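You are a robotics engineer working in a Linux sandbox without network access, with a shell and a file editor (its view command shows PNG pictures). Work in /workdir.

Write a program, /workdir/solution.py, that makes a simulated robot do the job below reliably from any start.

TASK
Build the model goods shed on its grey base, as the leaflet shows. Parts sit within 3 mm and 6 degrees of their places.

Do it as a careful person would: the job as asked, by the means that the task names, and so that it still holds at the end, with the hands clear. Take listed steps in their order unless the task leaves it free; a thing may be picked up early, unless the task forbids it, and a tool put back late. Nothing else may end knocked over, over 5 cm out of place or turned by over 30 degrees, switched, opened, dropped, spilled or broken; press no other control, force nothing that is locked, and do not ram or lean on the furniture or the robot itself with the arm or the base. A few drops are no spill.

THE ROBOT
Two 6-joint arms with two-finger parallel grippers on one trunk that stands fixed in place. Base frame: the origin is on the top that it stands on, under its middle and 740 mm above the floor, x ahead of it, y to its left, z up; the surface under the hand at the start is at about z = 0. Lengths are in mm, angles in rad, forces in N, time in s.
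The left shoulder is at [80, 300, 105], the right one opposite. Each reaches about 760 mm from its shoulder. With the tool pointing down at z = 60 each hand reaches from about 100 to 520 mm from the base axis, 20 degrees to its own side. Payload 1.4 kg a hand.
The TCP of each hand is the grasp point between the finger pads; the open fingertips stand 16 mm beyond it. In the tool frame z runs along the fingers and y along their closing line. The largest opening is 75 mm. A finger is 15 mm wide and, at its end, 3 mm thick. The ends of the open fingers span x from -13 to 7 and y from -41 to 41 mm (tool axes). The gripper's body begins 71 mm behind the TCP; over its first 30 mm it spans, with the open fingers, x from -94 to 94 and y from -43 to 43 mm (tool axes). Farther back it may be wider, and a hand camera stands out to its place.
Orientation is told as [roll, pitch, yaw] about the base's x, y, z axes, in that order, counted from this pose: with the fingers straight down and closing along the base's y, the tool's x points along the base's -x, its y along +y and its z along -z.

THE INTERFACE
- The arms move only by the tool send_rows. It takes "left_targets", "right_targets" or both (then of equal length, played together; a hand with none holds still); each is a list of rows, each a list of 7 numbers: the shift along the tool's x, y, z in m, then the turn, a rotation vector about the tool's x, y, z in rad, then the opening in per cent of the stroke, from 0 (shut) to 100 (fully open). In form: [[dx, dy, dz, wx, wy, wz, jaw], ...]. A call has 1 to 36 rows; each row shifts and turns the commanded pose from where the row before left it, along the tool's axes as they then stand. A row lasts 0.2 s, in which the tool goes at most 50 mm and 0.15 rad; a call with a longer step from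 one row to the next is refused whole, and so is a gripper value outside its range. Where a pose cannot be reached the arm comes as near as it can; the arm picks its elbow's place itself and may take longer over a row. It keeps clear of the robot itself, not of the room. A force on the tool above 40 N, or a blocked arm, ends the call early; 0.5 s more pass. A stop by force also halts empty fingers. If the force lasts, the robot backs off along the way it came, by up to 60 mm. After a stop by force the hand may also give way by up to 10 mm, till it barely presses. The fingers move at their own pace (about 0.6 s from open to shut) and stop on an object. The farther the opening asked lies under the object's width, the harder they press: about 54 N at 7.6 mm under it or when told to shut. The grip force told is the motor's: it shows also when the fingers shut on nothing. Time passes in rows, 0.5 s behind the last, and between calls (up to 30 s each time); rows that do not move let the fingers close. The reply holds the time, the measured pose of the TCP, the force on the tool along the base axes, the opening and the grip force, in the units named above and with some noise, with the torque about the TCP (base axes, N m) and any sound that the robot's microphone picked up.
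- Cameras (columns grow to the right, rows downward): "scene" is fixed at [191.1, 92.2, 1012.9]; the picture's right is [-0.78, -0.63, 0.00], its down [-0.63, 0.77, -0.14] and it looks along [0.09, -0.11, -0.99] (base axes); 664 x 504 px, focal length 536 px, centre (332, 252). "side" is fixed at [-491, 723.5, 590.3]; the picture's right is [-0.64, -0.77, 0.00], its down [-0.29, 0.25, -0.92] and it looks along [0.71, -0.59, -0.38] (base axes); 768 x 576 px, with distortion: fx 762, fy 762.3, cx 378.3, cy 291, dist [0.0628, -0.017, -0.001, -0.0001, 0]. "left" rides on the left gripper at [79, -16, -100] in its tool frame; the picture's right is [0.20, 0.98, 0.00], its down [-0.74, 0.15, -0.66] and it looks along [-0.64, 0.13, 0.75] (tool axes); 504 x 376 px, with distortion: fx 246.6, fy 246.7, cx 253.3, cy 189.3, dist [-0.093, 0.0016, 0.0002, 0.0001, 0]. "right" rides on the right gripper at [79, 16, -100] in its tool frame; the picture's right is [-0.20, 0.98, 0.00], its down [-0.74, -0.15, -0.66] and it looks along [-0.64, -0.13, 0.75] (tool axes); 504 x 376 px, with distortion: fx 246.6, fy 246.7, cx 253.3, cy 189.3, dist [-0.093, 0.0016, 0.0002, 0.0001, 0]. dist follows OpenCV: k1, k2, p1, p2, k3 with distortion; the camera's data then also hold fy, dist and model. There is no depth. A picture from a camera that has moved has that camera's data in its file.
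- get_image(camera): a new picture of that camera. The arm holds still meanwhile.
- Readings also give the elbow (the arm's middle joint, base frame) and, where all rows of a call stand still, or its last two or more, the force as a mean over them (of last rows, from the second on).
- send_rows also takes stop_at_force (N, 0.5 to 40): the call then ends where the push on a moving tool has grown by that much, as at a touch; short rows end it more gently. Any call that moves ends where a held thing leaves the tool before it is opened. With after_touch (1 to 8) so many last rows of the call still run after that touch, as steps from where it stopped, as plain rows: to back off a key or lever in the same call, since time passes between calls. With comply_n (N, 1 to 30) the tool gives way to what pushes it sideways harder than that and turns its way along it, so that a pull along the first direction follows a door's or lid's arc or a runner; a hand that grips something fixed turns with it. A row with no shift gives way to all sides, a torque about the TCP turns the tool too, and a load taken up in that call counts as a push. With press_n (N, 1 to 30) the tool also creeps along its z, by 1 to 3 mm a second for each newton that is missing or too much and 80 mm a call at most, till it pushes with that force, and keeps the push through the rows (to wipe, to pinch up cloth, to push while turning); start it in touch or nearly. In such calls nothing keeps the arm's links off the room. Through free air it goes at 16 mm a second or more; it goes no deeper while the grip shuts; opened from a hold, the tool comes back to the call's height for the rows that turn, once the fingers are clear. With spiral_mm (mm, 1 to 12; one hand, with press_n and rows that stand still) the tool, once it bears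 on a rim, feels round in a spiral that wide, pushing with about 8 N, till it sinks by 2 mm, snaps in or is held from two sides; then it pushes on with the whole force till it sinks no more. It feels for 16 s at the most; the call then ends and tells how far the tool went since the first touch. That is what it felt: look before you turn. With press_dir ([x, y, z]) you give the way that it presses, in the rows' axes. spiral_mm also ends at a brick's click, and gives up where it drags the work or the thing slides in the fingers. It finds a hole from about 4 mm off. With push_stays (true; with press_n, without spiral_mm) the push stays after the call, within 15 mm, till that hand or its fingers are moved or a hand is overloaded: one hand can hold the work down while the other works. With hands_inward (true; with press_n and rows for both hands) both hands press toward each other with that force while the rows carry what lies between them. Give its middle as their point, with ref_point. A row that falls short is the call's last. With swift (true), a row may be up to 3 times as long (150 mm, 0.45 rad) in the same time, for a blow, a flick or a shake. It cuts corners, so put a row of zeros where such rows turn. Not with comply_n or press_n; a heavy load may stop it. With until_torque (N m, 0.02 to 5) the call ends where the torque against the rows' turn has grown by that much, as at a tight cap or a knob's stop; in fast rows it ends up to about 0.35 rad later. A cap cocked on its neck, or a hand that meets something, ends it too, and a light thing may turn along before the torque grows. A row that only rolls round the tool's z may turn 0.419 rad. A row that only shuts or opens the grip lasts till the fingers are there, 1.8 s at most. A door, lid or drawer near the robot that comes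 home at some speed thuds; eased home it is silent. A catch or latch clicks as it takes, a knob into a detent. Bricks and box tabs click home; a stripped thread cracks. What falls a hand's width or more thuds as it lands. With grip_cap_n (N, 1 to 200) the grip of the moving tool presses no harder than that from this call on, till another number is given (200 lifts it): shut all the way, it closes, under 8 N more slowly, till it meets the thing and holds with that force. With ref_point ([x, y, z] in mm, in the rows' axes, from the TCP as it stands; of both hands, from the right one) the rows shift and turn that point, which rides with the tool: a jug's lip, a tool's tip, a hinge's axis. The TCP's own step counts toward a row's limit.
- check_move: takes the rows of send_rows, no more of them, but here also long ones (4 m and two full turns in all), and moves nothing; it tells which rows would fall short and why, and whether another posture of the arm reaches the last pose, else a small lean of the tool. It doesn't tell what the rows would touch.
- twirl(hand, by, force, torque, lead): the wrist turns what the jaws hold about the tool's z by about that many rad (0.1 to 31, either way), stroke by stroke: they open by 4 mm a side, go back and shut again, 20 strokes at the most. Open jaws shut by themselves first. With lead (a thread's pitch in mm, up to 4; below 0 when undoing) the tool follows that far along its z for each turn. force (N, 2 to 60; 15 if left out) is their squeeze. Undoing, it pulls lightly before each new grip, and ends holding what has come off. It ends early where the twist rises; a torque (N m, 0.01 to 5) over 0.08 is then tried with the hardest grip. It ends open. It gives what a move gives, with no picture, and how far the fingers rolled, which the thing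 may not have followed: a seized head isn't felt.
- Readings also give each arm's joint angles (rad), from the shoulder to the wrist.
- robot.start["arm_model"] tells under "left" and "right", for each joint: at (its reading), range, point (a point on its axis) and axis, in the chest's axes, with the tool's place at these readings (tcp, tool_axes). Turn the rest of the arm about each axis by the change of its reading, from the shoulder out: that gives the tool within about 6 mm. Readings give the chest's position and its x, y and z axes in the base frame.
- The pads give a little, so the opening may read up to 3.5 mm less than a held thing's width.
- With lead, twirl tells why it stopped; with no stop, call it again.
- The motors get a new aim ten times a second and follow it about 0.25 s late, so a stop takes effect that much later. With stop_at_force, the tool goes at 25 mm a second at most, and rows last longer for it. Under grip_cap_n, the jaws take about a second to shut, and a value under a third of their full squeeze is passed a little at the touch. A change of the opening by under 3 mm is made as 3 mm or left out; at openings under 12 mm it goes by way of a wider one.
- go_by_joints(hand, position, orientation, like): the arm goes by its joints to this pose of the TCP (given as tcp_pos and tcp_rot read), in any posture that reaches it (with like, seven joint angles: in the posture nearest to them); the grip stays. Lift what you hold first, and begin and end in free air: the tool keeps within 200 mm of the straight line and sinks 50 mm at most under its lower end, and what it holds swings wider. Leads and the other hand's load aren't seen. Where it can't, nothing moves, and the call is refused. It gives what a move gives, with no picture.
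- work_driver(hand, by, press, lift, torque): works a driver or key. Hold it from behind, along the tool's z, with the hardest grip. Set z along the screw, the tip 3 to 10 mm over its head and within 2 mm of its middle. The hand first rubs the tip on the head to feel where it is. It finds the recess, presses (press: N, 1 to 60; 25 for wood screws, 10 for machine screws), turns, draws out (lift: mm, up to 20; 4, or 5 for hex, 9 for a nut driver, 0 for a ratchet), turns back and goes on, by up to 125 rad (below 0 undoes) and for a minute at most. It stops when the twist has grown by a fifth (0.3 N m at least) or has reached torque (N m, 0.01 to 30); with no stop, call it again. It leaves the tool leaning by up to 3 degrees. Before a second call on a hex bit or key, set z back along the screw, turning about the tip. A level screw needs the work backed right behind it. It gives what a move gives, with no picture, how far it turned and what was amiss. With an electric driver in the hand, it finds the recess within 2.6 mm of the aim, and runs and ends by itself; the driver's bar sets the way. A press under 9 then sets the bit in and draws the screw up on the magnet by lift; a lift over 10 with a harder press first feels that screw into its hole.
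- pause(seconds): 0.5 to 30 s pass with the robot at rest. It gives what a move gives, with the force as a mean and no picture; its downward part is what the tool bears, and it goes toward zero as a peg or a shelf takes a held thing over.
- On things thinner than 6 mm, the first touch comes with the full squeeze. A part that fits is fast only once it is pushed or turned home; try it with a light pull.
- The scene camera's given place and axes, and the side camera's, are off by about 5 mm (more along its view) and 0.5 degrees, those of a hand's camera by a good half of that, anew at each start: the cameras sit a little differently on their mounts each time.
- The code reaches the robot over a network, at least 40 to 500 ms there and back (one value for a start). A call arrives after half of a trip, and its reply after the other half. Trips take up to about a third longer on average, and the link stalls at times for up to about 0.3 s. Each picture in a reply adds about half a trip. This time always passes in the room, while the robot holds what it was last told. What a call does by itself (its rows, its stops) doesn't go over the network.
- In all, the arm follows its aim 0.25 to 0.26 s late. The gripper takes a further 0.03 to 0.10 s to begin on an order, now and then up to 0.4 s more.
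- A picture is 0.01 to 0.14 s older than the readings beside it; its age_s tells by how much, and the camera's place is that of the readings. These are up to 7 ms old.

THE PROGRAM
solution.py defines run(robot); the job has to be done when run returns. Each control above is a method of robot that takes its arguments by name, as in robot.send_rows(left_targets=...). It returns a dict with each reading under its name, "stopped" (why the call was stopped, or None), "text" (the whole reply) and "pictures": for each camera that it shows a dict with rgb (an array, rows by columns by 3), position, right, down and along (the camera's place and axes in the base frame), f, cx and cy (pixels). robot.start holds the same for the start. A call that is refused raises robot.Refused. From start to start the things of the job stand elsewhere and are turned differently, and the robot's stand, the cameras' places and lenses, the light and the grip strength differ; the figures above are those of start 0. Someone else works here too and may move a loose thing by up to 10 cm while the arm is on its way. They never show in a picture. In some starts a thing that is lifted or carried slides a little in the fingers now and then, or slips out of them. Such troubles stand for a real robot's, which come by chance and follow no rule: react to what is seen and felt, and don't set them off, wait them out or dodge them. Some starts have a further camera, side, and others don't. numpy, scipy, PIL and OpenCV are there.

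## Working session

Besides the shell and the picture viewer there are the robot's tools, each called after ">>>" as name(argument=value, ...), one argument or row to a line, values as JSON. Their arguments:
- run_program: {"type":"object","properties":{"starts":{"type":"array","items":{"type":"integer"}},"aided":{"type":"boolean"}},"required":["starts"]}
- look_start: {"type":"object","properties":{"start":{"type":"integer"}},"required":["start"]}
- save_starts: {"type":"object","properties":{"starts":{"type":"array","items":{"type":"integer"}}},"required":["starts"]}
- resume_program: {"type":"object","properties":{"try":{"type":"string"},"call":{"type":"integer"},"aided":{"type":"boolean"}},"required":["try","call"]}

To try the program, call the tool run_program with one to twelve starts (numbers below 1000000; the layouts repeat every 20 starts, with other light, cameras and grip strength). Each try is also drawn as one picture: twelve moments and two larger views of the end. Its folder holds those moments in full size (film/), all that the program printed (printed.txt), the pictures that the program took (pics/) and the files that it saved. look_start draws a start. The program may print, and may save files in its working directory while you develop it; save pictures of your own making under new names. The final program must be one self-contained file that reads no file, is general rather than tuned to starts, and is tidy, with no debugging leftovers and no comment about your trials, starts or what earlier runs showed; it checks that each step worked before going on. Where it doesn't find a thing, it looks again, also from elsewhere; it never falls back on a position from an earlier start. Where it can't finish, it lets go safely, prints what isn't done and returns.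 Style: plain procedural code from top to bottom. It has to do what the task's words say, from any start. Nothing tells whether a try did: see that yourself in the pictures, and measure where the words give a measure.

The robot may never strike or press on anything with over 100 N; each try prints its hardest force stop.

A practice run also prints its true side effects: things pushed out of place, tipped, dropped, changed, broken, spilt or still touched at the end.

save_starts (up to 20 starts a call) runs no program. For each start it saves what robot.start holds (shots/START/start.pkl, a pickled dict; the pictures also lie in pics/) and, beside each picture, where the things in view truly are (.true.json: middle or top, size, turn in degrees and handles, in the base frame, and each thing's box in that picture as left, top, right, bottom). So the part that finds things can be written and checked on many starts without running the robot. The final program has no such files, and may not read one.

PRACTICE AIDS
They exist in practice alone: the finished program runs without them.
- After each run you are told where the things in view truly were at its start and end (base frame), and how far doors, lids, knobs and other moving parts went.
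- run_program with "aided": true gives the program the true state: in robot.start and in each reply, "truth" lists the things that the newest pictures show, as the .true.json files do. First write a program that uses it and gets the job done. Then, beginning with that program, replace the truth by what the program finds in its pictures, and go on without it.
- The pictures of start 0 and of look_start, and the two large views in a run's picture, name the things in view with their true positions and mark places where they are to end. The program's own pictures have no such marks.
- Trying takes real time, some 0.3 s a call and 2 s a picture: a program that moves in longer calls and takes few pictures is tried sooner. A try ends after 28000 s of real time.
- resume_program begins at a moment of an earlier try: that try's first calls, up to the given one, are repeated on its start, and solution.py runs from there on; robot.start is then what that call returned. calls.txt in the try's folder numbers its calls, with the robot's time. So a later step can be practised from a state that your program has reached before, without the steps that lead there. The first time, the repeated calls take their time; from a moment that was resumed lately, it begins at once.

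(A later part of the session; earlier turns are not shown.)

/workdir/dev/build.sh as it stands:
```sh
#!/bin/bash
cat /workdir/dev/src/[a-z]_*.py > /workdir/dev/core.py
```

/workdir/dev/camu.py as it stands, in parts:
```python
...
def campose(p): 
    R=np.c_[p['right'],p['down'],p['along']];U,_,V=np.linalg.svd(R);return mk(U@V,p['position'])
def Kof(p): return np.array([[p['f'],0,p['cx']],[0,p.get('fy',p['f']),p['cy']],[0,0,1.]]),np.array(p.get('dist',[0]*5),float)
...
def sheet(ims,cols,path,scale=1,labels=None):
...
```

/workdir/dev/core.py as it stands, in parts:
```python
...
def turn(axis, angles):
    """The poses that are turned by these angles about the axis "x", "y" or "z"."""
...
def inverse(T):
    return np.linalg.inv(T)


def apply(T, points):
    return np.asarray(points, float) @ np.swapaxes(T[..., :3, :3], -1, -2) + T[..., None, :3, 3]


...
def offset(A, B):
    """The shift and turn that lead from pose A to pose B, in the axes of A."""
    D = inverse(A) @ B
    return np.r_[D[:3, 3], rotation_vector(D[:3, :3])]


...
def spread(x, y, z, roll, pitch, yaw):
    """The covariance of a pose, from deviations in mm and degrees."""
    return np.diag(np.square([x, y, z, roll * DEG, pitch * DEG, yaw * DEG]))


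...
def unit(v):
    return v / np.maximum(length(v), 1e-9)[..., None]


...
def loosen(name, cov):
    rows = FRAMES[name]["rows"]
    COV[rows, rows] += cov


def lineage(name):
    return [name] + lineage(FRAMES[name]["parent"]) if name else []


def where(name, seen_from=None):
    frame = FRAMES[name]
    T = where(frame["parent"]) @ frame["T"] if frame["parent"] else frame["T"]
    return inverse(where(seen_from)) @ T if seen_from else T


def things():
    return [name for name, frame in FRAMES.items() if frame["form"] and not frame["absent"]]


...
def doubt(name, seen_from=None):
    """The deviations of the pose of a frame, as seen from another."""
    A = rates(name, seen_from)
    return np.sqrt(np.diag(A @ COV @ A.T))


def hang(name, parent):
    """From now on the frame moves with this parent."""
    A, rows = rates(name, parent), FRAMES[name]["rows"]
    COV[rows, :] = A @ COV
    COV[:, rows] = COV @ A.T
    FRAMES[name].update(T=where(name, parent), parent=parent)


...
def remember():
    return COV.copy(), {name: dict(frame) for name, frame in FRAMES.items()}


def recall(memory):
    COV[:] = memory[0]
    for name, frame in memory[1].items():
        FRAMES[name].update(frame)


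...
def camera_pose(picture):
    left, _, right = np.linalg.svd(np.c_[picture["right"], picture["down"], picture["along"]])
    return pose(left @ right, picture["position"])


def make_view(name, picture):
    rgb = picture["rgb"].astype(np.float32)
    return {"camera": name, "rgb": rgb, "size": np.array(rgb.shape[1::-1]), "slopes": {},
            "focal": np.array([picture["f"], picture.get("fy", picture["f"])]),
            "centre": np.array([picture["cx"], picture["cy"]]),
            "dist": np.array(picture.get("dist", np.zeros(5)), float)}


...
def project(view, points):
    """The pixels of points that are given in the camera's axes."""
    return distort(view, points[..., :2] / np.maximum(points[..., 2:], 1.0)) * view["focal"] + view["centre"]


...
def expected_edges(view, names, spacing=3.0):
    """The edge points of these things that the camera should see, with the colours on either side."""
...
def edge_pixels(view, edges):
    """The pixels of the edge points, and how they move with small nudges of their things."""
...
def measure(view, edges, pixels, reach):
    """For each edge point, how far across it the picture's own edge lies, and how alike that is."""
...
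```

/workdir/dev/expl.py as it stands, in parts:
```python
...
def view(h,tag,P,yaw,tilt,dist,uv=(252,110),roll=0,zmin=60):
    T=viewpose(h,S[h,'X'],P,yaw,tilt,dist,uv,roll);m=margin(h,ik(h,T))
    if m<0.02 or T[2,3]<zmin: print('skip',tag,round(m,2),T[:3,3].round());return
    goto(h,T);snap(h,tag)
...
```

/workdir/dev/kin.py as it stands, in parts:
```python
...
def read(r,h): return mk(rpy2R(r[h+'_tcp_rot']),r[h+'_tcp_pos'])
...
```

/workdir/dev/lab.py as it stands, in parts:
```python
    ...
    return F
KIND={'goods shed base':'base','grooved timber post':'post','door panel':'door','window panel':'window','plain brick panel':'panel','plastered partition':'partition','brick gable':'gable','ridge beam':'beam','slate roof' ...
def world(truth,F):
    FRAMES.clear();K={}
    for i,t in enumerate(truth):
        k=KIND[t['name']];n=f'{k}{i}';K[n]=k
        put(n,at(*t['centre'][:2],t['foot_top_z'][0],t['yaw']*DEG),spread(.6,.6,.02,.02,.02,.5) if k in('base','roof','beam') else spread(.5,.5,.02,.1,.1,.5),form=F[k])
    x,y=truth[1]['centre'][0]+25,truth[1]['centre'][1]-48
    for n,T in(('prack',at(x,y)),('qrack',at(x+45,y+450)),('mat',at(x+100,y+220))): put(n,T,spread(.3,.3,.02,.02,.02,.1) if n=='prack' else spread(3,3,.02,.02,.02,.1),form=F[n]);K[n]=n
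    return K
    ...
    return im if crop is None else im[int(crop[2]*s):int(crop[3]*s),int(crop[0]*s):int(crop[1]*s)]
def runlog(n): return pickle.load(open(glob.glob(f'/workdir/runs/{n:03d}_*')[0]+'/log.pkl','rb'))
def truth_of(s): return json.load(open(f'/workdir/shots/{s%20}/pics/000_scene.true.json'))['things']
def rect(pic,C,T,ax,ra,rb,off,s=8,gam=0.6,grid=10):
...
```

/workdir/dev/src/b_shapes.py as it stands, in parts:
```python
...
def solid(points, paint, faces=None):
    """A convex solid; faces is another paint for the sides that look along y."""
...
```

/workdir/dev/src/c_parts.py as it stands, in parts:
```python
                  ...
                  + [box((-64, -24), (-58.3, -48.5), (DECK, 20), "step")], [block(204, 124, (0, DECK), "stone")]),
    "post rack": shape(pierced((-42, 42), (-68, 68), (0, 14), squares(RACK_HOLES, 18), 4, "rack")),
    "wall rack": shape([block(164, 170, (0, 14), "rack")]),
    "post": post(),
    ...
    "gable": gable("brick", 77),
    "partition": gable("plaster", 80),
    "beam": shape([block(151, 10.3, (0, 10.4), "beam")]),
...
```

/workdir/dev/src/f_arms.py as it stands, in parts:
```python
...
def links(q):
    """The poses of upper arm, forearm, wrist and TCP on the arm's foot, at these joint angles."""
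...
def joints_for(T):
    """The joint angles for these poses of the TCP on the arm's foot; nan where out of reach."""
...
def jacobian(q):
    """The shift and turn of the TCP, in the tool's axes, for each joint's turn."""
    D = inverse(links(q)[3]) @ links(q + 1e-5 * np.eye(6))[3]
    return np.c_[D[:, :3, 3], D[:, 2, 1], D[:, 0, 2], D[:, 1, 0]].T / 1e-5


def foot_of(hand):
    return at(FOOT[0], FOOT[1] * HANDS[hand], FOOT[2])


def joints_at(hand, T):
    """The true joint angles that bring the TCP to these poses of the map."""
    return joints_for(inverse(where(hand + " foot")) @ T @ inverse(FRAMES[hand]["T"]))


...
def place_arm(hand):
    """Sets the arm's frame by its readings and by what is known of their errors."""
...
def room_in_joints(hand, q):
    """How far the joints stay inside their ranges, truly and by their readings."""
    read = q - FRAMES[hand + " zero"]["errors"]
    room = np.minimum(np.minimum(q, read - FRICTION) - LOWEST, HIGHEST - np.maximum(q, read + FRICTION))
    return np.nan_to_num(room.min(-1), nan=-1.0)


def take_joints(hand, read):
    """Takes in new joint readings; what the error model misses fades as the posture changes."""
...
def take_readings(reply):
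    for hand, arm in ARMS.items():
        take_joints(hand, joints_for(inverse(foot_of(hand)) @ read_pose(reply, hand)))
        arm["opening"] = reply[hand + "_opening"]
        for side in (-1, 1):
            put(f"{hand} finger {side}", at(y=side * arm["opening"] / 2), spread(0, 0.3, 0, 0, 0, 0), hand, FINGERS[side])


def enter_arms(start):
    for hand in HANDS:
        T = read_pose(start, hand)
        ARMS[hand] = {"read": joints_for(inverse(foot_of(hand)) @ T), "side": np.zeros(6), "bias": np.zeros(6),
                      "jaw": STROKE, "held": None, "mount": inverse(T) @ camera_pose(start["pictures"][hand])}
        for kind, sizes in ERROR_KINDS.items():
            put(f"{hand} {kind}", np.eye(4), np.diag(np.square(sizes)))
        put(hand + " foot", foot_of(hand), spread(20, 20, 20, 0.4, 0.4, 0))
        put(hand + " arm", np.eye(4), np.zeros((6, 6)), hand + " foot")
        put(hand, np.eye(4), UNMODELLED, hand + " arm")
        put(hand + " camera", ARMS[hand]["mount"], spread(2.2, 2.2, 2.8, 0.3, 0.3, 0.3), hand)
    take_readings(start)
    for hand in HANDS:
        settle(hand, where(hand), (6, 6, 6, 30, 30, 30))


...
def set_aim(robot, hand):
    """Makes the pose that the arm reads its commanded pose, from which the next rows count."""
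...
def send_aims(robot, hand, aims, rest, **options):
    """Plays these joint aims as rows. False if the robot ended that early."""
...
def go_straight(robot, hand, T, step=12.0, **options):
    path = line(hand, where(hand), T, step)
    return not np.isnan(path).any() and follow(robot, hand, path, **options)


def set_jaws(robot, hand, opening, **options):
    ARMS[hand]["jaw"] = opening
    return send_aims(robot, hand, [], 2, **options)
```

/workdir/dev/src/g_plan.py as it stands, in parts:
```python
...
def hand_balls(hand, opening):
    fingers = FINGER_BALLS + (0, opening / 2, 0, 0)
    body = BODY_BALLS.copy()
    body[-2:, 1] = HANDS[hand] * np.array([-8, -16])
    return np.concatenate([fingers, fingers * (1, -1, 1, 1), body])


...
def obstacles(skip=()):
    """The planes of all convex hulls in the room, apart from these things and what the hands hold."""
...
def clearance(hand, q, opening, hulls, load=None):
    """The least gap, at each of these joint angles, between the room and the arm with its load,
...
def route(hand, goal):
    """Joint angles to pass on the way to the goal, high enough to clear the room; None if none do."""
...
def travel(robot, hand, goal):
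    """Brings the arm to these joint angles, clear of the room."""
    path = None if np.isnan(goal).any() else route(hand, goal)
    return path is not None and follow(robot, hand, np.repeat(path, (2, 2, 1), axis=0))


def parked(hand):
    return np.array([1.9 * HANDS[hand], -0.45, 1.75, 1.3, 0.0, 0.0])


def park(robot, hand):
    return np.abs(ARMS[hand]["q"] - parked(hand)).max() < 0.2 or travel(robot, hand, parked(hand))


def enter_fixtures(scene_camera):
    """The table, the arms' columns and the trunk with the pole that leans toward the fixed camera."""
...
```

```bash
cd /workdir/dev
cat > src/h_look.py <<'E'


# ---------------------------------------------------------------- looking

def picture(robot, hand):
    shot = robot.get_image(camera=hand)["pictures"][hand]
    take_joints(hand, joints_for(inverse(foot_of(hand)) @ camera_pose(shot) @ inverse(ARMS[hand]["mount"])))
    return make_view(hand + " camera", shot)


def confirm(view, names, share=0.55, count=25):
    """Fits these things to the picture, and keeps the fit if enough of their edges show."""
    before = remember()
    counts, shares = np.array(list(fit(view, names).values())).T
    good = counts.sum() >= count and counts @ shares >= share * counts.sum()
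    if not good:
        recall(before)
    return good
E
cat > src/i_grasp.py <<'E'


# ---------------------------------------------------------------- choosing a grasp

# Where the fingers may take each kind of part: the point, the turn of their closing line from
# the part's y axis, and the part's width there.
HOLDS = {
    "post": [((0, 0, 60), 0, 16), ((0, 0, 60), 90, 16)],
    "plain": [((x, 0, 52), 0, 6) for x in (-6, 6)],
    "window": [((x, 0, 62), 0, 6) for x in (-6, 6)],
    "door": [((x, 0, 60), 0, 6) for x in (-6, 6)],
    "gable": [((0, 0, 72), 0, 6)],
    "partition": [((0, 0, 72), 0, 6)],
    "beam": [((x, 0, 18), 0, 10) for x in (-30, 0, 30)],
    "roof": [((x, 0, 52), 0, 22) for x in (-49, 49)],
}
LIFT = 45.0


def kind_of(name):
    return name.rstrip(" 0123456789")


def grasps(kind):
    """All poses of the TCP on a part of this kind, and the part's width at each."""
    tilts = turn("y", np.arange(-180, 180, 10) * DEG) @ DOWN
    poses = [at(*point, yaw=(across + half) * DEG) @ tilts for point, across, _ in HOLDS[kind] for half in (0, 180)]
    return np.concatenate(poses), np.repeat([width for *_, width in HOLDS[kind]], 2 * len(tilts))


def ease(hand, poses, heights, openings, hulls):
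    """How well the hand gets to each pose from above: up to 1, and below 0 if it does not."""
    q = joints_at(hand, at(z=np.array(heights), yaw=np.zeros(len(heights))) @ poses[:, None])
    room = room_in_joints(hand, q).min(1)
    worth = np.full(len(poses), -9.0)
    for opening in np.unique(openings):
        some = (room > 0.005) & (poses[:, 2, 2] < -0.4) & (openings == opening)
        if some.any():
            gap = clearance(hand, q[some], opening, hulls).min(1)
            tilt = np.abs(np.arcsin(-poses[some, 2, 0]) - 10 * DEG)
            worth[some] = np.where(gap > 1, np.minimum(gap, 12) / 24 + np.minimum(room[some], 0.12) / 0.24, gap - 2) * (1 - 0.4 * tilt)
    return worth


def choose_grasp(name, targets, entry):
    """The best hand, grasp and target for bringing a part to one of these poses, with their worth."""
    poses, widths = grasps(kind_of(name))
    hulls, best = obstacles([name]), (-np.inf,)
    for hand in HANDS:
        taking = ease(hand, where(name) @ poses, (0, LIFT / 2, LIFT), widths + 20, hulls)
        for target in targets:
            giving = ease(hand, target @ poses, (0, entry / 2, entry + 18), widths + 8, hulls)
            worth = np.minimum(taking, giving) + 0.2 * np.maximum(taking, giving) * (np.minimum(taking, giving) > 0)
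            k = worth.argmax()
            if worth[k] > best[0]:
                best = worth[k], hand, poses[k], widths[k], target
    return best
E
cat > dv.py <<'E'
"""dev harness: the core plus logging, aided map, overlays"""
import glob,pickle,json,sys,time,os
sys.path.insert(0,'/workdir/dev')
for _f in sorted(glob.glob('/workdir/dev/src/[a-z]_*.py')): exec(compile(open(_f).read(),_f,'exec'))
from camu import sheet,start
np.set_printoptions(precision=2,suppress=True,linewidth=200)
KIND={'goods shed base':'base','grooved timber post':'post','door panel':'door','window panel':'window','plain brick panel':'plain','plastered partition':'partition','brick gable':'gable','ridge beam':'beam','slate roof':'roof'}
def truth_of(s): return json.load(open(f'/workdir/shots/{s%20}/pics/000_scene.true.json'))['things']
def aided_map(truth,leaf=((470,257),(507,-143))):
    x,y=truth[1]['centre'][0]+25,truth[1]['centre'][1]-48
    put('mat',at(x+98,y+225),spread(3,3,.1,.01,.01,.1),form=FORMS['mat'])
    put('post rack',at(x,y),spread(.5,.5,.1,.02,.02,.2),form=FORMS['post rack']);put('wall rack',at(x+45,y+450),spread(2,2,.1,.02,.02,.2),form=FORMS['wall rack'])
    n={}
    for t in truth:
        k=KIND[t['name']];n[k]=n.get(k,0)+1;name=f'{k} {n[k]}' if k in('post','window','gable') else k
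        put(name,at(*t['centre'][:2],t['foot_top_z'][0],t['yaw']*DEG),spread(.7,.7,.1,.05,.05,.6) if k in('base','roof','beam') else spread(.6,.6,.1,.2,.2,.6),form=FORMS[k])
    A,B=np.array(leaf,float);u=unit(B-A);m=np.array([-u[1],u[0]])
    FIXTURES['leaflet']=[solid([(*(p+m*d),z) for p in(A-5*u,B+5*u) for d,z in((0,0),(150,262),(250,0))],'paper')['planes']]
LOG=[];_picture=picture;_fit=fit;T0=time.time()
def picture(robot,hand):
    v=_picture(robot,hand);LOG.append(dict(view={**v,'rgb':v['rgb'].astype(np.uint8),'slopes':{}},hand=hand,arms={h:dict(a) for h,a in ARMS.items()},before=small(remember()),fits=[]));v['n']=len(LOG)-1;return v
def small(m): return m[0].astype(np.float32)[:6*len(m[1]),:6*len(m[1])].copy(),{n:{k:v for k,v in f.items() if k not in('form','gain')} for n,f in m[1].items()}
def fit(view,names):
    t=time.time();r=_fit(view,names)
    if 'n' in view: LOG[view['n']]['fits'].append((names,r,small(remember())[1]))
    say('  fit',view.get('n'),{k:(int(c),round(float(s),2)) for k,(c,s) in r.items() if c},f'{time.time()-t:.1f}s');return r
OUT=[]
def say(*a):
    OUT.append(' '.join(str(x) for x in a))
    if os.path.basename(os.getcwd())=='dev': print(OUT[-1])
    else: open('say.txt','a').write(f'[{time.time()-T0:.0f}] '+OUT[-1]+'\n')
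def dump(): pickle.dump(LOG,open('log.pkl','wb'))
def rundir(n,s=''): return sorted(glob.glob(f'/workdir/runs/{n:03d}_*{s}'))[0]
def runlog(n,s=''): return pickle.load(open(rundir(n,s)+'/log.pkl','rb'))
def form_of(n): return FINGERS[int(n.split()[-1])] if 'finger' in n else FORMS.get(kind_of(n))
def load(l,k=None):
    """sets the map to before a logged picture (k None) or after its k-th fit"""
    cov,fr=l['before'];fr=fr if k is None or not l['fits'] else l['fits'][k][2]
    FRAMES.clear();COV[:]=0;COV[:len(cov),:len(cov)]=cov;ARMS.clear();ARMS.update({h:dict(a) for h,a in l['arms'].items()})
    for n,f in fr.items(): FRAMES[n]={**f,'form':form_of(n),'gain':np.eye(len(COV))[f['rows']]}
    for h in HANDS: place_arm(h)
    return {**l['view'],'rgb':l['view']['rgb'].astype(np.float32),'slopes':{}}
def overlay(view,names,s=2,crop=None,gam=0.7):
    im=(255*(view['rgb']/255)**gam).astype(np.uint8);im=cv2.resize(im,None,fx=s,fy=s,interpolation=cv2.INTER_CUBIC)
    e=expected_edges(view,names) if names else {'index':[]}
    if len(e['index']):
        px,_=edge_pixels(view,e);m,w=measure(view,e,px,2.5)
        for p,a,b in zip(px,m,w): cv2.circle(im,tuple(int(round(v*16)) for v in (p+.5)*s-.5),14,(0,255,0) if abs(a)<1 and b>.3 else (255,255,0) if b>.3 else (255,0,255),-1,cv2.LINE_AA,4)
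    return im if crop is None else im[int(crop[2]*s):int(crop[3]*s),int(crop[0]*s):int(crop[1]*s)]
def show(n,idx,s=1.5,cols=3,crop=(52,452,0,260),names=None,k=-1,st='',out='a'):
    L=runlog(n,st) if isinstance(n,int) else n;ims=[]
    for i in idx:
        v=load(L[i],k);ims.append(overlay(v,[x for x in things() if 'finger' not in x or L[i]['hand'] in x] if names is None else names,s,crop))
    sheet(ims,cols,f'/workdir/v/{out}.png',1,list(idx))
def rect(view,T,ax,ra,rb,off,s=8,gam=0.6,grid=10):
    """view of the plane of thing pose T (camera axes) spanned by axes ax=(a,b); b is up"""
    a=np.arange(ra[0],ra[1],1/s);b=np.arange(rb[1],rb[0],-1/s);A,B=np.meshgrid(a,b);P=np.full((A.size,3),float(off));P[:,ax[0]]=A.ravel();P[:,ax[1]]=B.ravel()
    m=project(view,apply(T,P)).astype(np.float32).reshape(*A.shape,2)
    im=(255*(np.clip(cv2.remap(view['rgb'],m[...,0],m[...,1],cv2.INTER_CUBIC),0,255)/255.)**gam).astype(np.uint8)
    for x in range(-200,201,grid):
        for y in range(-200,201,grid): cv2.circle(im,(int((x-ra[0])*s),int((rb[1]-y)*s)),2 if x==0 or y==0 else 1,(0,255,255),-1)
    return im
def six(x): return np.r_[x[:3],x[3:]/DEG].round(2)
def begin(robot,layout):
    enter_arms(robot.start);enter_fixtures(robot.start['pictures']['scene']['position']);aided_map(truth_of(layout))
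    for h in HANDS:
        confirm(make_view(h+' camera',robot.start['pictures'][h]),[f'{h} finger -1',f'{h} finger 1'],0.3);set_aim(robot,h)
        say(h,'mount',six(offset(ARMS[h]['mount'],FRAMES[h+' camera']['T'])))
def scenery(): return [n for n in things() if not set(lineage(n))&set(HANDS)]
def simple_pick(robot,name,hand,G,width):
    ARMS[hand]['jaw']=width+20
    for k in range(2):
        goal=at(z=LIFT)@where(name)@G
        say('travel',travel(robot,hand,joints_at(hand,goal)) if k==0 else go_straight(robot,hand,goal));v=picture(robot,hand);confirm(v,scenery());say(' off',six(offset(at(z=LIFT)@where(name)@G,where(hand))),six(doubt(hand,name)))
    go_straight(robot,hand,where(name)@G);v=picture(robot,hand);confirm(v,scenery());say(' off',six(offset(where(name)@G,where(hand))),six(doubt(hand,name)))
    set_jaws(robot,hand,0,grip_cap_n=30);send_aims(robot,hand,[],5);say('opening',ARMS[hand]['opening'])
    hang(name,hand);ARMS[hand]['held']=name;loosen(name,spread(1,1,1,1.5,1.5,1.5));g=where(name,hand)
    go_straight(robot,hand,at(z=LIFT)@where(hand),free=False);v=picture(robot,hand);confirm(v,scenery());confirm(v,[name]);say(' in hand',six(offset(g,where(name,hand))),six(doubt(name,hand)))
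E
cat > ../solution.py <<'E'
import sys; sys.path.insert(0,'/workdir/dev')
from dv import *
def run(robot):
  try:
    begin(robot,16);say(park(robot,'left'))
    seat=at(*SOCKETS[1],4);name='post 4'
    worth,hand,G,width,target=choose_grasp(name,[where('base')@seat@turn('z',k*np.pi/2) for k in range(4)],14)
    seat=inverse(where('base'))@target;say(worth,hand,G)
    simple_pick(robot,name,hand,G,width)
    def goal(z,d=(0,0)): return where('base')@seat@at(d[0],d[1],z)@where(hand,name)
    def look(tag):
        loosen(name,spread(.2,.2,.2,.2,.2,.2));loosen('base',spread(.2,.2,0,0,0,.1))
        v=picture(robot,hand);confirm(v,['base',name]);o=offset(where('base')@seat,where(name));say(tag,six(o),six(doubt(name,'base')));return o
    travel(robot,hand,joints_at(hand,goal(34)));v=picture(robot,hand);confirm(v,scenery());look('hover')
    for k in range(8):
        go_straight(robot,hand,goal(26));look('high')
        go_straight(robot,hand,goal(17),6);look('low')
        go_straight(robot,hand,goal(6),6,free=False);look('DOWN')
    arm=ARMS[hand];go_straight(robot,hand,goal(40));out=[];a=arm['aim']-arm['side']*FRICTION
    for j in range(6):
        for s in (1,-1):
            send_aims(robot,hand,[a+s*np.eye(6)[j]*FRICTION*0.8],1);r=robot.pause(seconds=0.6);take_readings(r)
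            out.append((arm['aim'],arm['read'],r.get(hand+'_mean force',r[hand+'_contact_force']),r[hand+'_torque']))
    pickle.dump(out,open('out.pkl','wb'))
  finally: dump()
E
python - <<'E'
from dv import *
class R:
    start=start(16)
    def go_by_joints(s,**k): return s.start
begin(R(),16)
t=time.time();seat=at(*SOCKETS[1],4)
b=choose_grasp('post 4',[where('base')@seat@turn('z',k*np.pi/2) for k in range(4)],14);print(b,time.time()-t)
t=time.time();print(route('left',parked('left')),time.time()-t)
t=time.time();print(route('right',joints_at('right',at(z=45)@where('post 4')@b[2])),time.time()-t)
print(six(doubt('left')),len(hand_balls('left',10)))
E
```

```text
  fit None {'left finger -1': (81, 0.99), 'left finger 1': (79, 1.0)} 0.1s
left mount [ 1.53 -0.38  0.48  0.16  0.15 -0.07]
  fit None {'right finger -1': (74, 1.0), 'right finger 1': (79, 1.0)} 0.1s
right mount [ 2.78  1.27 -1.85  0.12  0.18  0.04]
(np.float64(1.1792608488379202), 'right', array([[ 0.98, -0.  , -0.17,  0.  ],
       [-0.  , -1.  ,  0.  ,  0.  ],
       [-0.17,  0.  , -0.98, 60.  ],
       [ 0.  ,  0.  ,  0.  ,  1.  ]]), np.int64(16), array([[ -1.  ,   0.05,   0.  , 241.01],
       [ -0.05,  -1.  ,   0.  ,  54.86],
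       [  0.  ,   0.  ,   1.  ,   4.  ],
       [  0.  ,   0.  ,   0.  ,   1.  ]])) 0.01925373077392578
[array([-0.01,  0.43,  1.32,  1.4 , -0.01,  0.02]), array([ 1.9 , -0.45,  1.75,  1.3 ,  0.  ,  0.  ]), array([ 1.9 , -0.45,  1.75,  1.3 ,  0.  ,  0.  ])] 0.02480936050415039
[array([ 0.01,  0.32,  1.28,  1.43,  0.01, -0.01]), array([ 0.75, -0.02,  1.9 ,  1.15,  0.13,  0.81]), array([ 0.75, -0.02,  1.9 ,  1.15,  0.13,  0.81])] 0.03191184997558594
[5.83 5.79 5.84 2.24 3.52 2.06] 90
```

>>> run_program(
  starts=[76],
)

```text
start 76: the program ran to its end; ended at 131 s after 89 calls; force stops 0; side effects: gs post3 is still touched; picture: runs/008_start76/film.png
truly, at the start (base frame, mm): goods shed base middle [321.0, 19.0, 10.0], turned 3.0 degrees; grooved timber post middle [210.0, -127.0, 41.0], turned -90.0 degrees; grooved timber post middle [210.0, -175.0, 41.0], turned -90.0 degrees; grooved timber post middle [210.0, -223.0, 41.0], turned -90.0 degrees; grooved timber post middle [260.0, -127.0, 41.0], turned -90.0 degrees; grooved timber post middle [260.0, -175.0, 41.0], turned -90.0 degrees; grooved timber post middle [260.0, -223.0, 41.0], turned -90.0 degrees; door panel middle [211.0, 227.0, 35.0], turned -90.0 degrees; window panel middle [257.0, 227.0, 35.0], turned -90.0 degrees; window panel middle [303.0, 227.0, 35.0], turned -90.0 degrees; plain brick panel middle [349.0, 227.0, 35.0], turned -90.0 degrees; plastered partition middle [211.0, 317.0, 50.0], turned -90.0 degrees; brick gable middle [280.0, 317.0, 50.0], turned -90.0 degrees; brick gable middle [350.0, 317.0, 50.0], turned -90.0 degrees; ridge beam middle [431.0, 215.0, 8.0], turned -90.0 degrees; slate roof middle [397.0, -170.0, 26.0], turned -103.0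 degrees
truly, at the end (base frame, mm): goods shed base middle [321.0, 19.0, 10.0], turned 2.0 degrees; grooved timber post middle [210.0, -127.0, 41.0], turned -90.0 degrees; grooved timber post middle [210.0, -175.0, 41.0], turned -90.0 degrees; grooved timber post middle [210.0, -223.0, 41.0], turned -90.0 degrees; grooved timber post middle [239.0, 54.0, 80.0], turned -177.0 degrees; grooved timber post middle [260.0, -175.0, 41.0], turned -90.0 degrees; grooved timber post middle [260.0, -223.0, 41.0], turned -90.0 degrees; door panel middle [211.0, 227.0, 35.0], turned -90.0 degrees; window panel middle [257.0, 227.0, 35.0], turned -90.0 degrees; window panel middle [303.0, 227.0, 35.0], turned -90.0 degrees; plain brick panel middle [349.0, 227.0, 35.0], turned -90.0 degrees; plastered partition middle [211.0, 317.0, 50.0], turned -90.0 degrees; brick gable middle [280.0, 317.0, 50.0], turned -90.0 degrees; brick gable middle [350.0, 317.0, 50.0], turned -90.0 degrees; ridge beam middle [431.0, 215.0, 8.0], turned -90.0 degrees; slate roof middle [397.0, -170.0, 26.0], turned -103.0 degrees
```

```bash
cd /workdir; cat runs/008*/say.txt | cut -c1-330
```

```text
[0]   fit None {'left finger -1': (86, 0.95), 'left finger 1': (81, 1.0)} 0.1s
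[1] left mount [ 2.81 -0.06  2.69  0.08  0.18  0.07]
[1]   fit None {'right finger -1': (79, 0.99), 'right finger 1': (79, 1.0)} 0.1s
[1] right mount [-1.18  2.08  1.78  0.02 -0.02 -0.07]
[4] True
[4] 1.1792608488379202 right [[ 0.98 -0.   -0.17  0.  ]
 [-0.   -1.    0.    0.  ]
 [-0.17  0.   -0.98 60.  ]
 [ 0.    0.    0.    1.  ]]
[6] travel True
[8]   fit 0 {'mat': (35, 1.0), 'post rack': (96, 0.95), 'wall rack': (26, 1.0), 'base': (224, 0.95), 'post 1': (119, 0.82), 'post 2': (120, 0.76), 'post 4': (114, 0.69), 'post 5': (126, 0.68), 'window 2': (1, 1.0), 'roof': (377, 0.47)} 0.6s
[8]  off [ 1.32  1.22  1.33 -0.26  0.39 -1.3 ] [0.51 0.33 0.78 0.25 0.28 0.55]
[9] travel True
[10]   fit 1 {'mat': (46, 0.93), 'post rack': (79, 1.0), 'wall rack': (28, 1.0), 'base': (233, 0.98), 'post 1': (122, 0.8), 'post 2': (115, 0.72), 'post 4': (114, 0.72), 'post 5': (137, 0.64), 'window 1': (2, 0.0), 'window 2': (3, 0.67), 'plain': (4, 1.0), 'roof': (378, 0.48)} 0.5s
[10]  off [-0.92  1.58  0.67 -0.21 -0.18  0.06] [0.48 0.31 0.76 0.23 0.28 0.49]
[12]   fit 2 {'mat': (8, 0.38), 'post rack': (96, 0.97), 'base': (166, 1.0), 'post 1': (134, 0.75), 'post 2': (163, 0.72), 'post 4': (119, 0.72), 'post 5': (147, 0.7), 'roof': (282, 0.54)} 0.6s
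[12]  off [-0.3  -1.42  3.35  0.02  0.1  -0.12] [0.46 0.27 0.74 0.21 0.27 0.43]
[16] opening 15.5
[20]   fit 3 {'mat': (48, 0.94), 'post rack': (128, 0.72), 'wall rack': (11, 1.0), 'base': (196, 0.97), 'post 1': (119, 0.82), 'post 2': (123, 0.65), 'post 5': (130, 0.7), 'window 2': (2, 1.0), 'roof': (395, 0.47)} 0.5s
[20]   fit 3 {'post 4': (124, 0.48)} 0.1s
[20]  in hand [ 0.02  0.03  0.04  0.01  0.01 -0.01] [1.25 1.13 1.24 1.51 1.53 1.56]
[27]   fit 4 {'mat': (44, 0.95), 'post rack': (138, 0.88), 'wall rack': (99, 0.98), 'base': (276, 0.98), 'post 1': (35, 0.83), 'post 5': (33, 0.94), 'door': (15, 1.0), 'window 1': (56, 0.7), 'window 2': (97, 0.75), 'plain': (76, 0.96), 'gable 2': (5, 0.2), 'beam': (63, 0.57), 'roof': (207, 0.49)} 0.5s
[28]   fit 5 {'base': (278, 0.99), 'post 4': (128, 0.49)} 0.2s
[28] hover [ 1.73  1.07 31.6  -0.1   0.3  -0.04] [0.61 0.27 0.79 0.31 0.76 0.92]
[31]   fit 6 {'base': (282, 0.98), 'post 4': (117, 0.5)} 0.2s
[31] high [-0.54  0.56 26.63 -0.09  0.17  0.11] [0.58 0.25 0.8  0.28 0.69 0.77]
[34]   fit 7 {'base': (270, 0.99), 'post 4': (128, 0.48)} 0.1s
[34] low [-0.82 -0.68 18.29 -0.06 -0.01  0.03] [0.56 0.22 0.77 0.26 0.66 0.68]
[37]   fit 8 {'base': (263, 0.99), 'post 4': (108, 0.43)} 0.2s
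[37] DOWN [-0.82 -0.01  5.43 -0.09  0.01 -0.22] [0.57 0.24 0.72 0.26 0.64 0.63]
[40]   fit 9 {'base': (273, 0.99), 'post 4': (127, 0.41)} 0.2s
[40] high [ 1.27  1.66 24.79  0.38 -0.29  0.27] [0.55 0.24 0.73 0.28 0.63 0.61]
[43]   fit 10 {'base': (267, 0.98), 'post 4': (127, 0.45)} 0.2s
[43] low [-0.39 -1.98 19.9  -0.25  0.05 -0.09] [0.54 0.23 0.71 0.27 0.63 0.58]
[46]   fit 11 {'base': (258, 0.98), 'post 4': (110, 0.46)} 0.2s
[46] DOWN [ 0.03 -0.72 12.69 -0.63  0.36  0.64] [0.56 0.24 0.7  0.28 0.64 0.57]
[49]   fit 12 {'base': (273, 0.99), 'post 4': (125, 0.43)} 0.2s
[49] high [ 0.73 -0.64 26.97  0.05 -0.12  0.17] [0.55 0.23 0.71 0.26 0.64 0.55]
[52]   fit 13 {'base': (257, 1.0), 'post 4': (120, 0.49)} 0.2s
[52] low [ 0.8   0.04 14.41  0.04  0.13  0.21] [0.44 0.23 0.68 0.27 0.53 0.53]
[55]   fit 14 {'base': (266, 0.98), 'post 4': (108, 0.41)} 0.2s
[55] DOWN [-1.19  0.5   7.21 -0.03  0.02 -0.27] [0.47 0.24 0.66 0.27 0.53 0.53]
[58]   fit 15 {'base': (270, 0.99), 'post 4': (131, 0.47)} 0.2s
[58] high [ 2.29  2.58 24.39  0.36 -0.16  0.33] [0.43 0.23 0.67 0.26 0.51 0.52]
[61]   fit 16 {'base': (274, 0.99), 'post 4': (134, 0.47)} 0.2s
[61] low [-1.23 -1.1  16.55  0.01  0.04 -0.15] [0.45 0.21 0.65 0.25 0.51 0.5 ]
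[65]   fit 17 {'base': (267, 0.99), 'post 4': (110, 0.39)} 0.2s
[65] DOWN [-1.05  0.45  4.91 -0.04 -0.08 -0.07] [0.47 0.23 0.64 0.27 0.52 0.51]
[67]   fit 18 {'base': (280, 0.99), 'post 4': (129, 0.49)} 0.2s
[67] high [-1.52  0.8  25.89  0.3   0.19  0.02] [0.45 0.22 0.66 0.25 0.52 0.5 ]
[70]   fit 19 {'base': (278, 0.99), 'post 4': (131, 0.52)} 0.2s
[70] low [-1.36 -0.51 18.26  0.05  0.15  0.06] [0.46 0.21 0.65 0.25 0.52 0.5 ]
[72]   fit 20 {'base': (265, 0.99), 'post 4': (106, 0.44)} 0.2s
[72] DOWN [-1.06  0.04  5.85  0.02  0.19 -0.05] [0.49 0.23 0.64 0.26 0.53 0.51]
[75]   fit 21 {'base': (281, 0.99), 'post 4': (123, 0.46)} 0.2s
[75] high [ 0.7  -0.6  26.55  0.03 -0.31 -0.07] [0.49 0.22 0.66 0.27 0.54 0.51]
[78]   fit 22 {'base': (255, 0.99), 'post 4': (116, 0.48)} 0.2s
[78] low [-0.59  1.03 14.65  0.31  0.07 -0.17] [0.51 0.23 0.64 0.26 0.55 0.51]
[81]   fit 23 {'base': (269, 0.99), 'post 4': (116, 0.52)} 0.2s
[81] DOWN [-1.13 -0.04 11.72 -0.42  0.42  0.35] [0.41 0.21 0.62 0.25 0.5  0.5 ]
[83]   fit 24 {'base': (266, 1.0), 'post 4': (125, 0.46)} 0.2s
[83] high [ 0.19 -0.37 27.03 -0.02 -0.18 -0.07] [0.43 0.22 0.65 0.25 0.5  0.5 ]
[86]   fit 25 {'base': (263, 0.98), 'post 4': (123, 0.48)} 0.2s
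[86] low [-0.94  0.59 17.89  0.12  0.19 -0.26] [0.44 0.22 0.65 0.26 0.5  0.5 ]
[89]   fit 26 {'base': (265, 0.99), 'post 4': (113, 0.49)} 0.2s
[89] DOWN [-1.01 -0.22 11.65 -0.04  0.14  0.34] [0.46 0.22 0.62 0.24 0.51 0.5 ]
[91]   fit 27 {'base': (272, 0.99), 'post 4': (127, 0.53)} 0.2s
[91] high [ 0.73 -0.15 26.8  -0.09 -0.27  0.01] [0.46 0.22 0.64 0.23 0.51 0.5 ]
[94]   fit 28 {'base': (271, 0.99), 'post 4': (127, 0.51)} 0.2s
[94] low [-1.78 -0.52 19.11 -0.07  0.32 -0.13] [0.46 0.2  0.63 0.24 0.52 0.49]
[97]   fit 29 {'base': (285, 0.99), 'post 4': (102, 0.48)} 0.2s
[97] DOWN [-1.31  0.1   4.48 -0.03  0.27 -0.14] [0.49 0.23 0.62 0.25 0.53 0.5 ]
```

```bash
cd /workdir/dev; python - <<'E'
from dv import *
L=runlog(8);ims=[]
for i in (7,8,11):
    v=load(L[i],-1);ims+=[overlay(v,[],5,(190,310,30,210),0.5),overlay(v,['base','post 4'],5,(190,310,30,210),0.5)]
sheet(ims[0::2]+ims[1::2],3,'../v/a.png')
out=pickle.load(open(rundir(8)+'/out.pkl','rb'))
for j in range(6):
    a,b=out[2*j],out[2*j+1];e=(a[0]-a[1])-(b[0]-b[1]);F=np.array(a[2])-b[2];M=np.array(a[3])-b[3];J=jacobian(a[1]);R=links(a[1])[3][:3,:3]
    print(j,(e*1000).round(),F,M,'tau',J[:3].T@R.T@F/1000+J[3:].T@R.T@M,'tauF',J[:3].T@R.T@F/1000)
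E
```

```text
0 [ 6.  0.  1. -0. -0.  1.] [2.9  4.03 2.52] [-0.03  0.08  0.03] tau [-0.29 -0.92 -1.73 -1.14 -0.02 -0.14] tauF [-0.32 -0.98 -1.79 -1.21 -0.07 -0.18]
1 [-1. 32. -2.  1.  1.  1.] [-1.74 -2.94  0.89] [-0.02  0.07 -0.04] tau [ 0.06 -0.27  0.63  0.89  0.08  0.09] tauF [ 0.1  -0.32  0.58  0.84  0.04  0.13]
2 [ 0.  2. 25.  2. -0. -0.] [2.23 3.4  2.7 ] [ 0.05 -0.03 -0.05] tau [-0.24 -1.1  -1.69 -1.05 -0.03 -0.21] tauF [-0.19 -1.05 -1.63 -0.99 -0.02 -0.15]
3 [-0. -0. -0. 22.  0.  1.] [1.   2.04 0.55] [ 0.04 -0.04 -0.02] tau [-0.01 -0.27 -0.72 -0.61  0.01 -0.11] tauF [ 0.01 -0.22 -0.67 -0.55  0.02 -0.09]
4 [-1. -1.  1. -1. 16. -1.] [-0.41 -0.86 -0.15] [-0.03 -0.05 -0.07] tau [-0.08  0.06  0.26  0.23 -0.07 -0.03] tauF [-0.01  0.06  0.26  0.23 -0.01  0.04]
5 [-0. -1.  2. -2.  2. 18.] [0.24 1.13 0.31] [-0.03  0.02 -0.08] tau [ 0.04 -0.09 -0.3  -0.23  0.06 -0.12] tauF [ 0.12 -0.12 -0.34 -0.27  0.06 -0.05]
```

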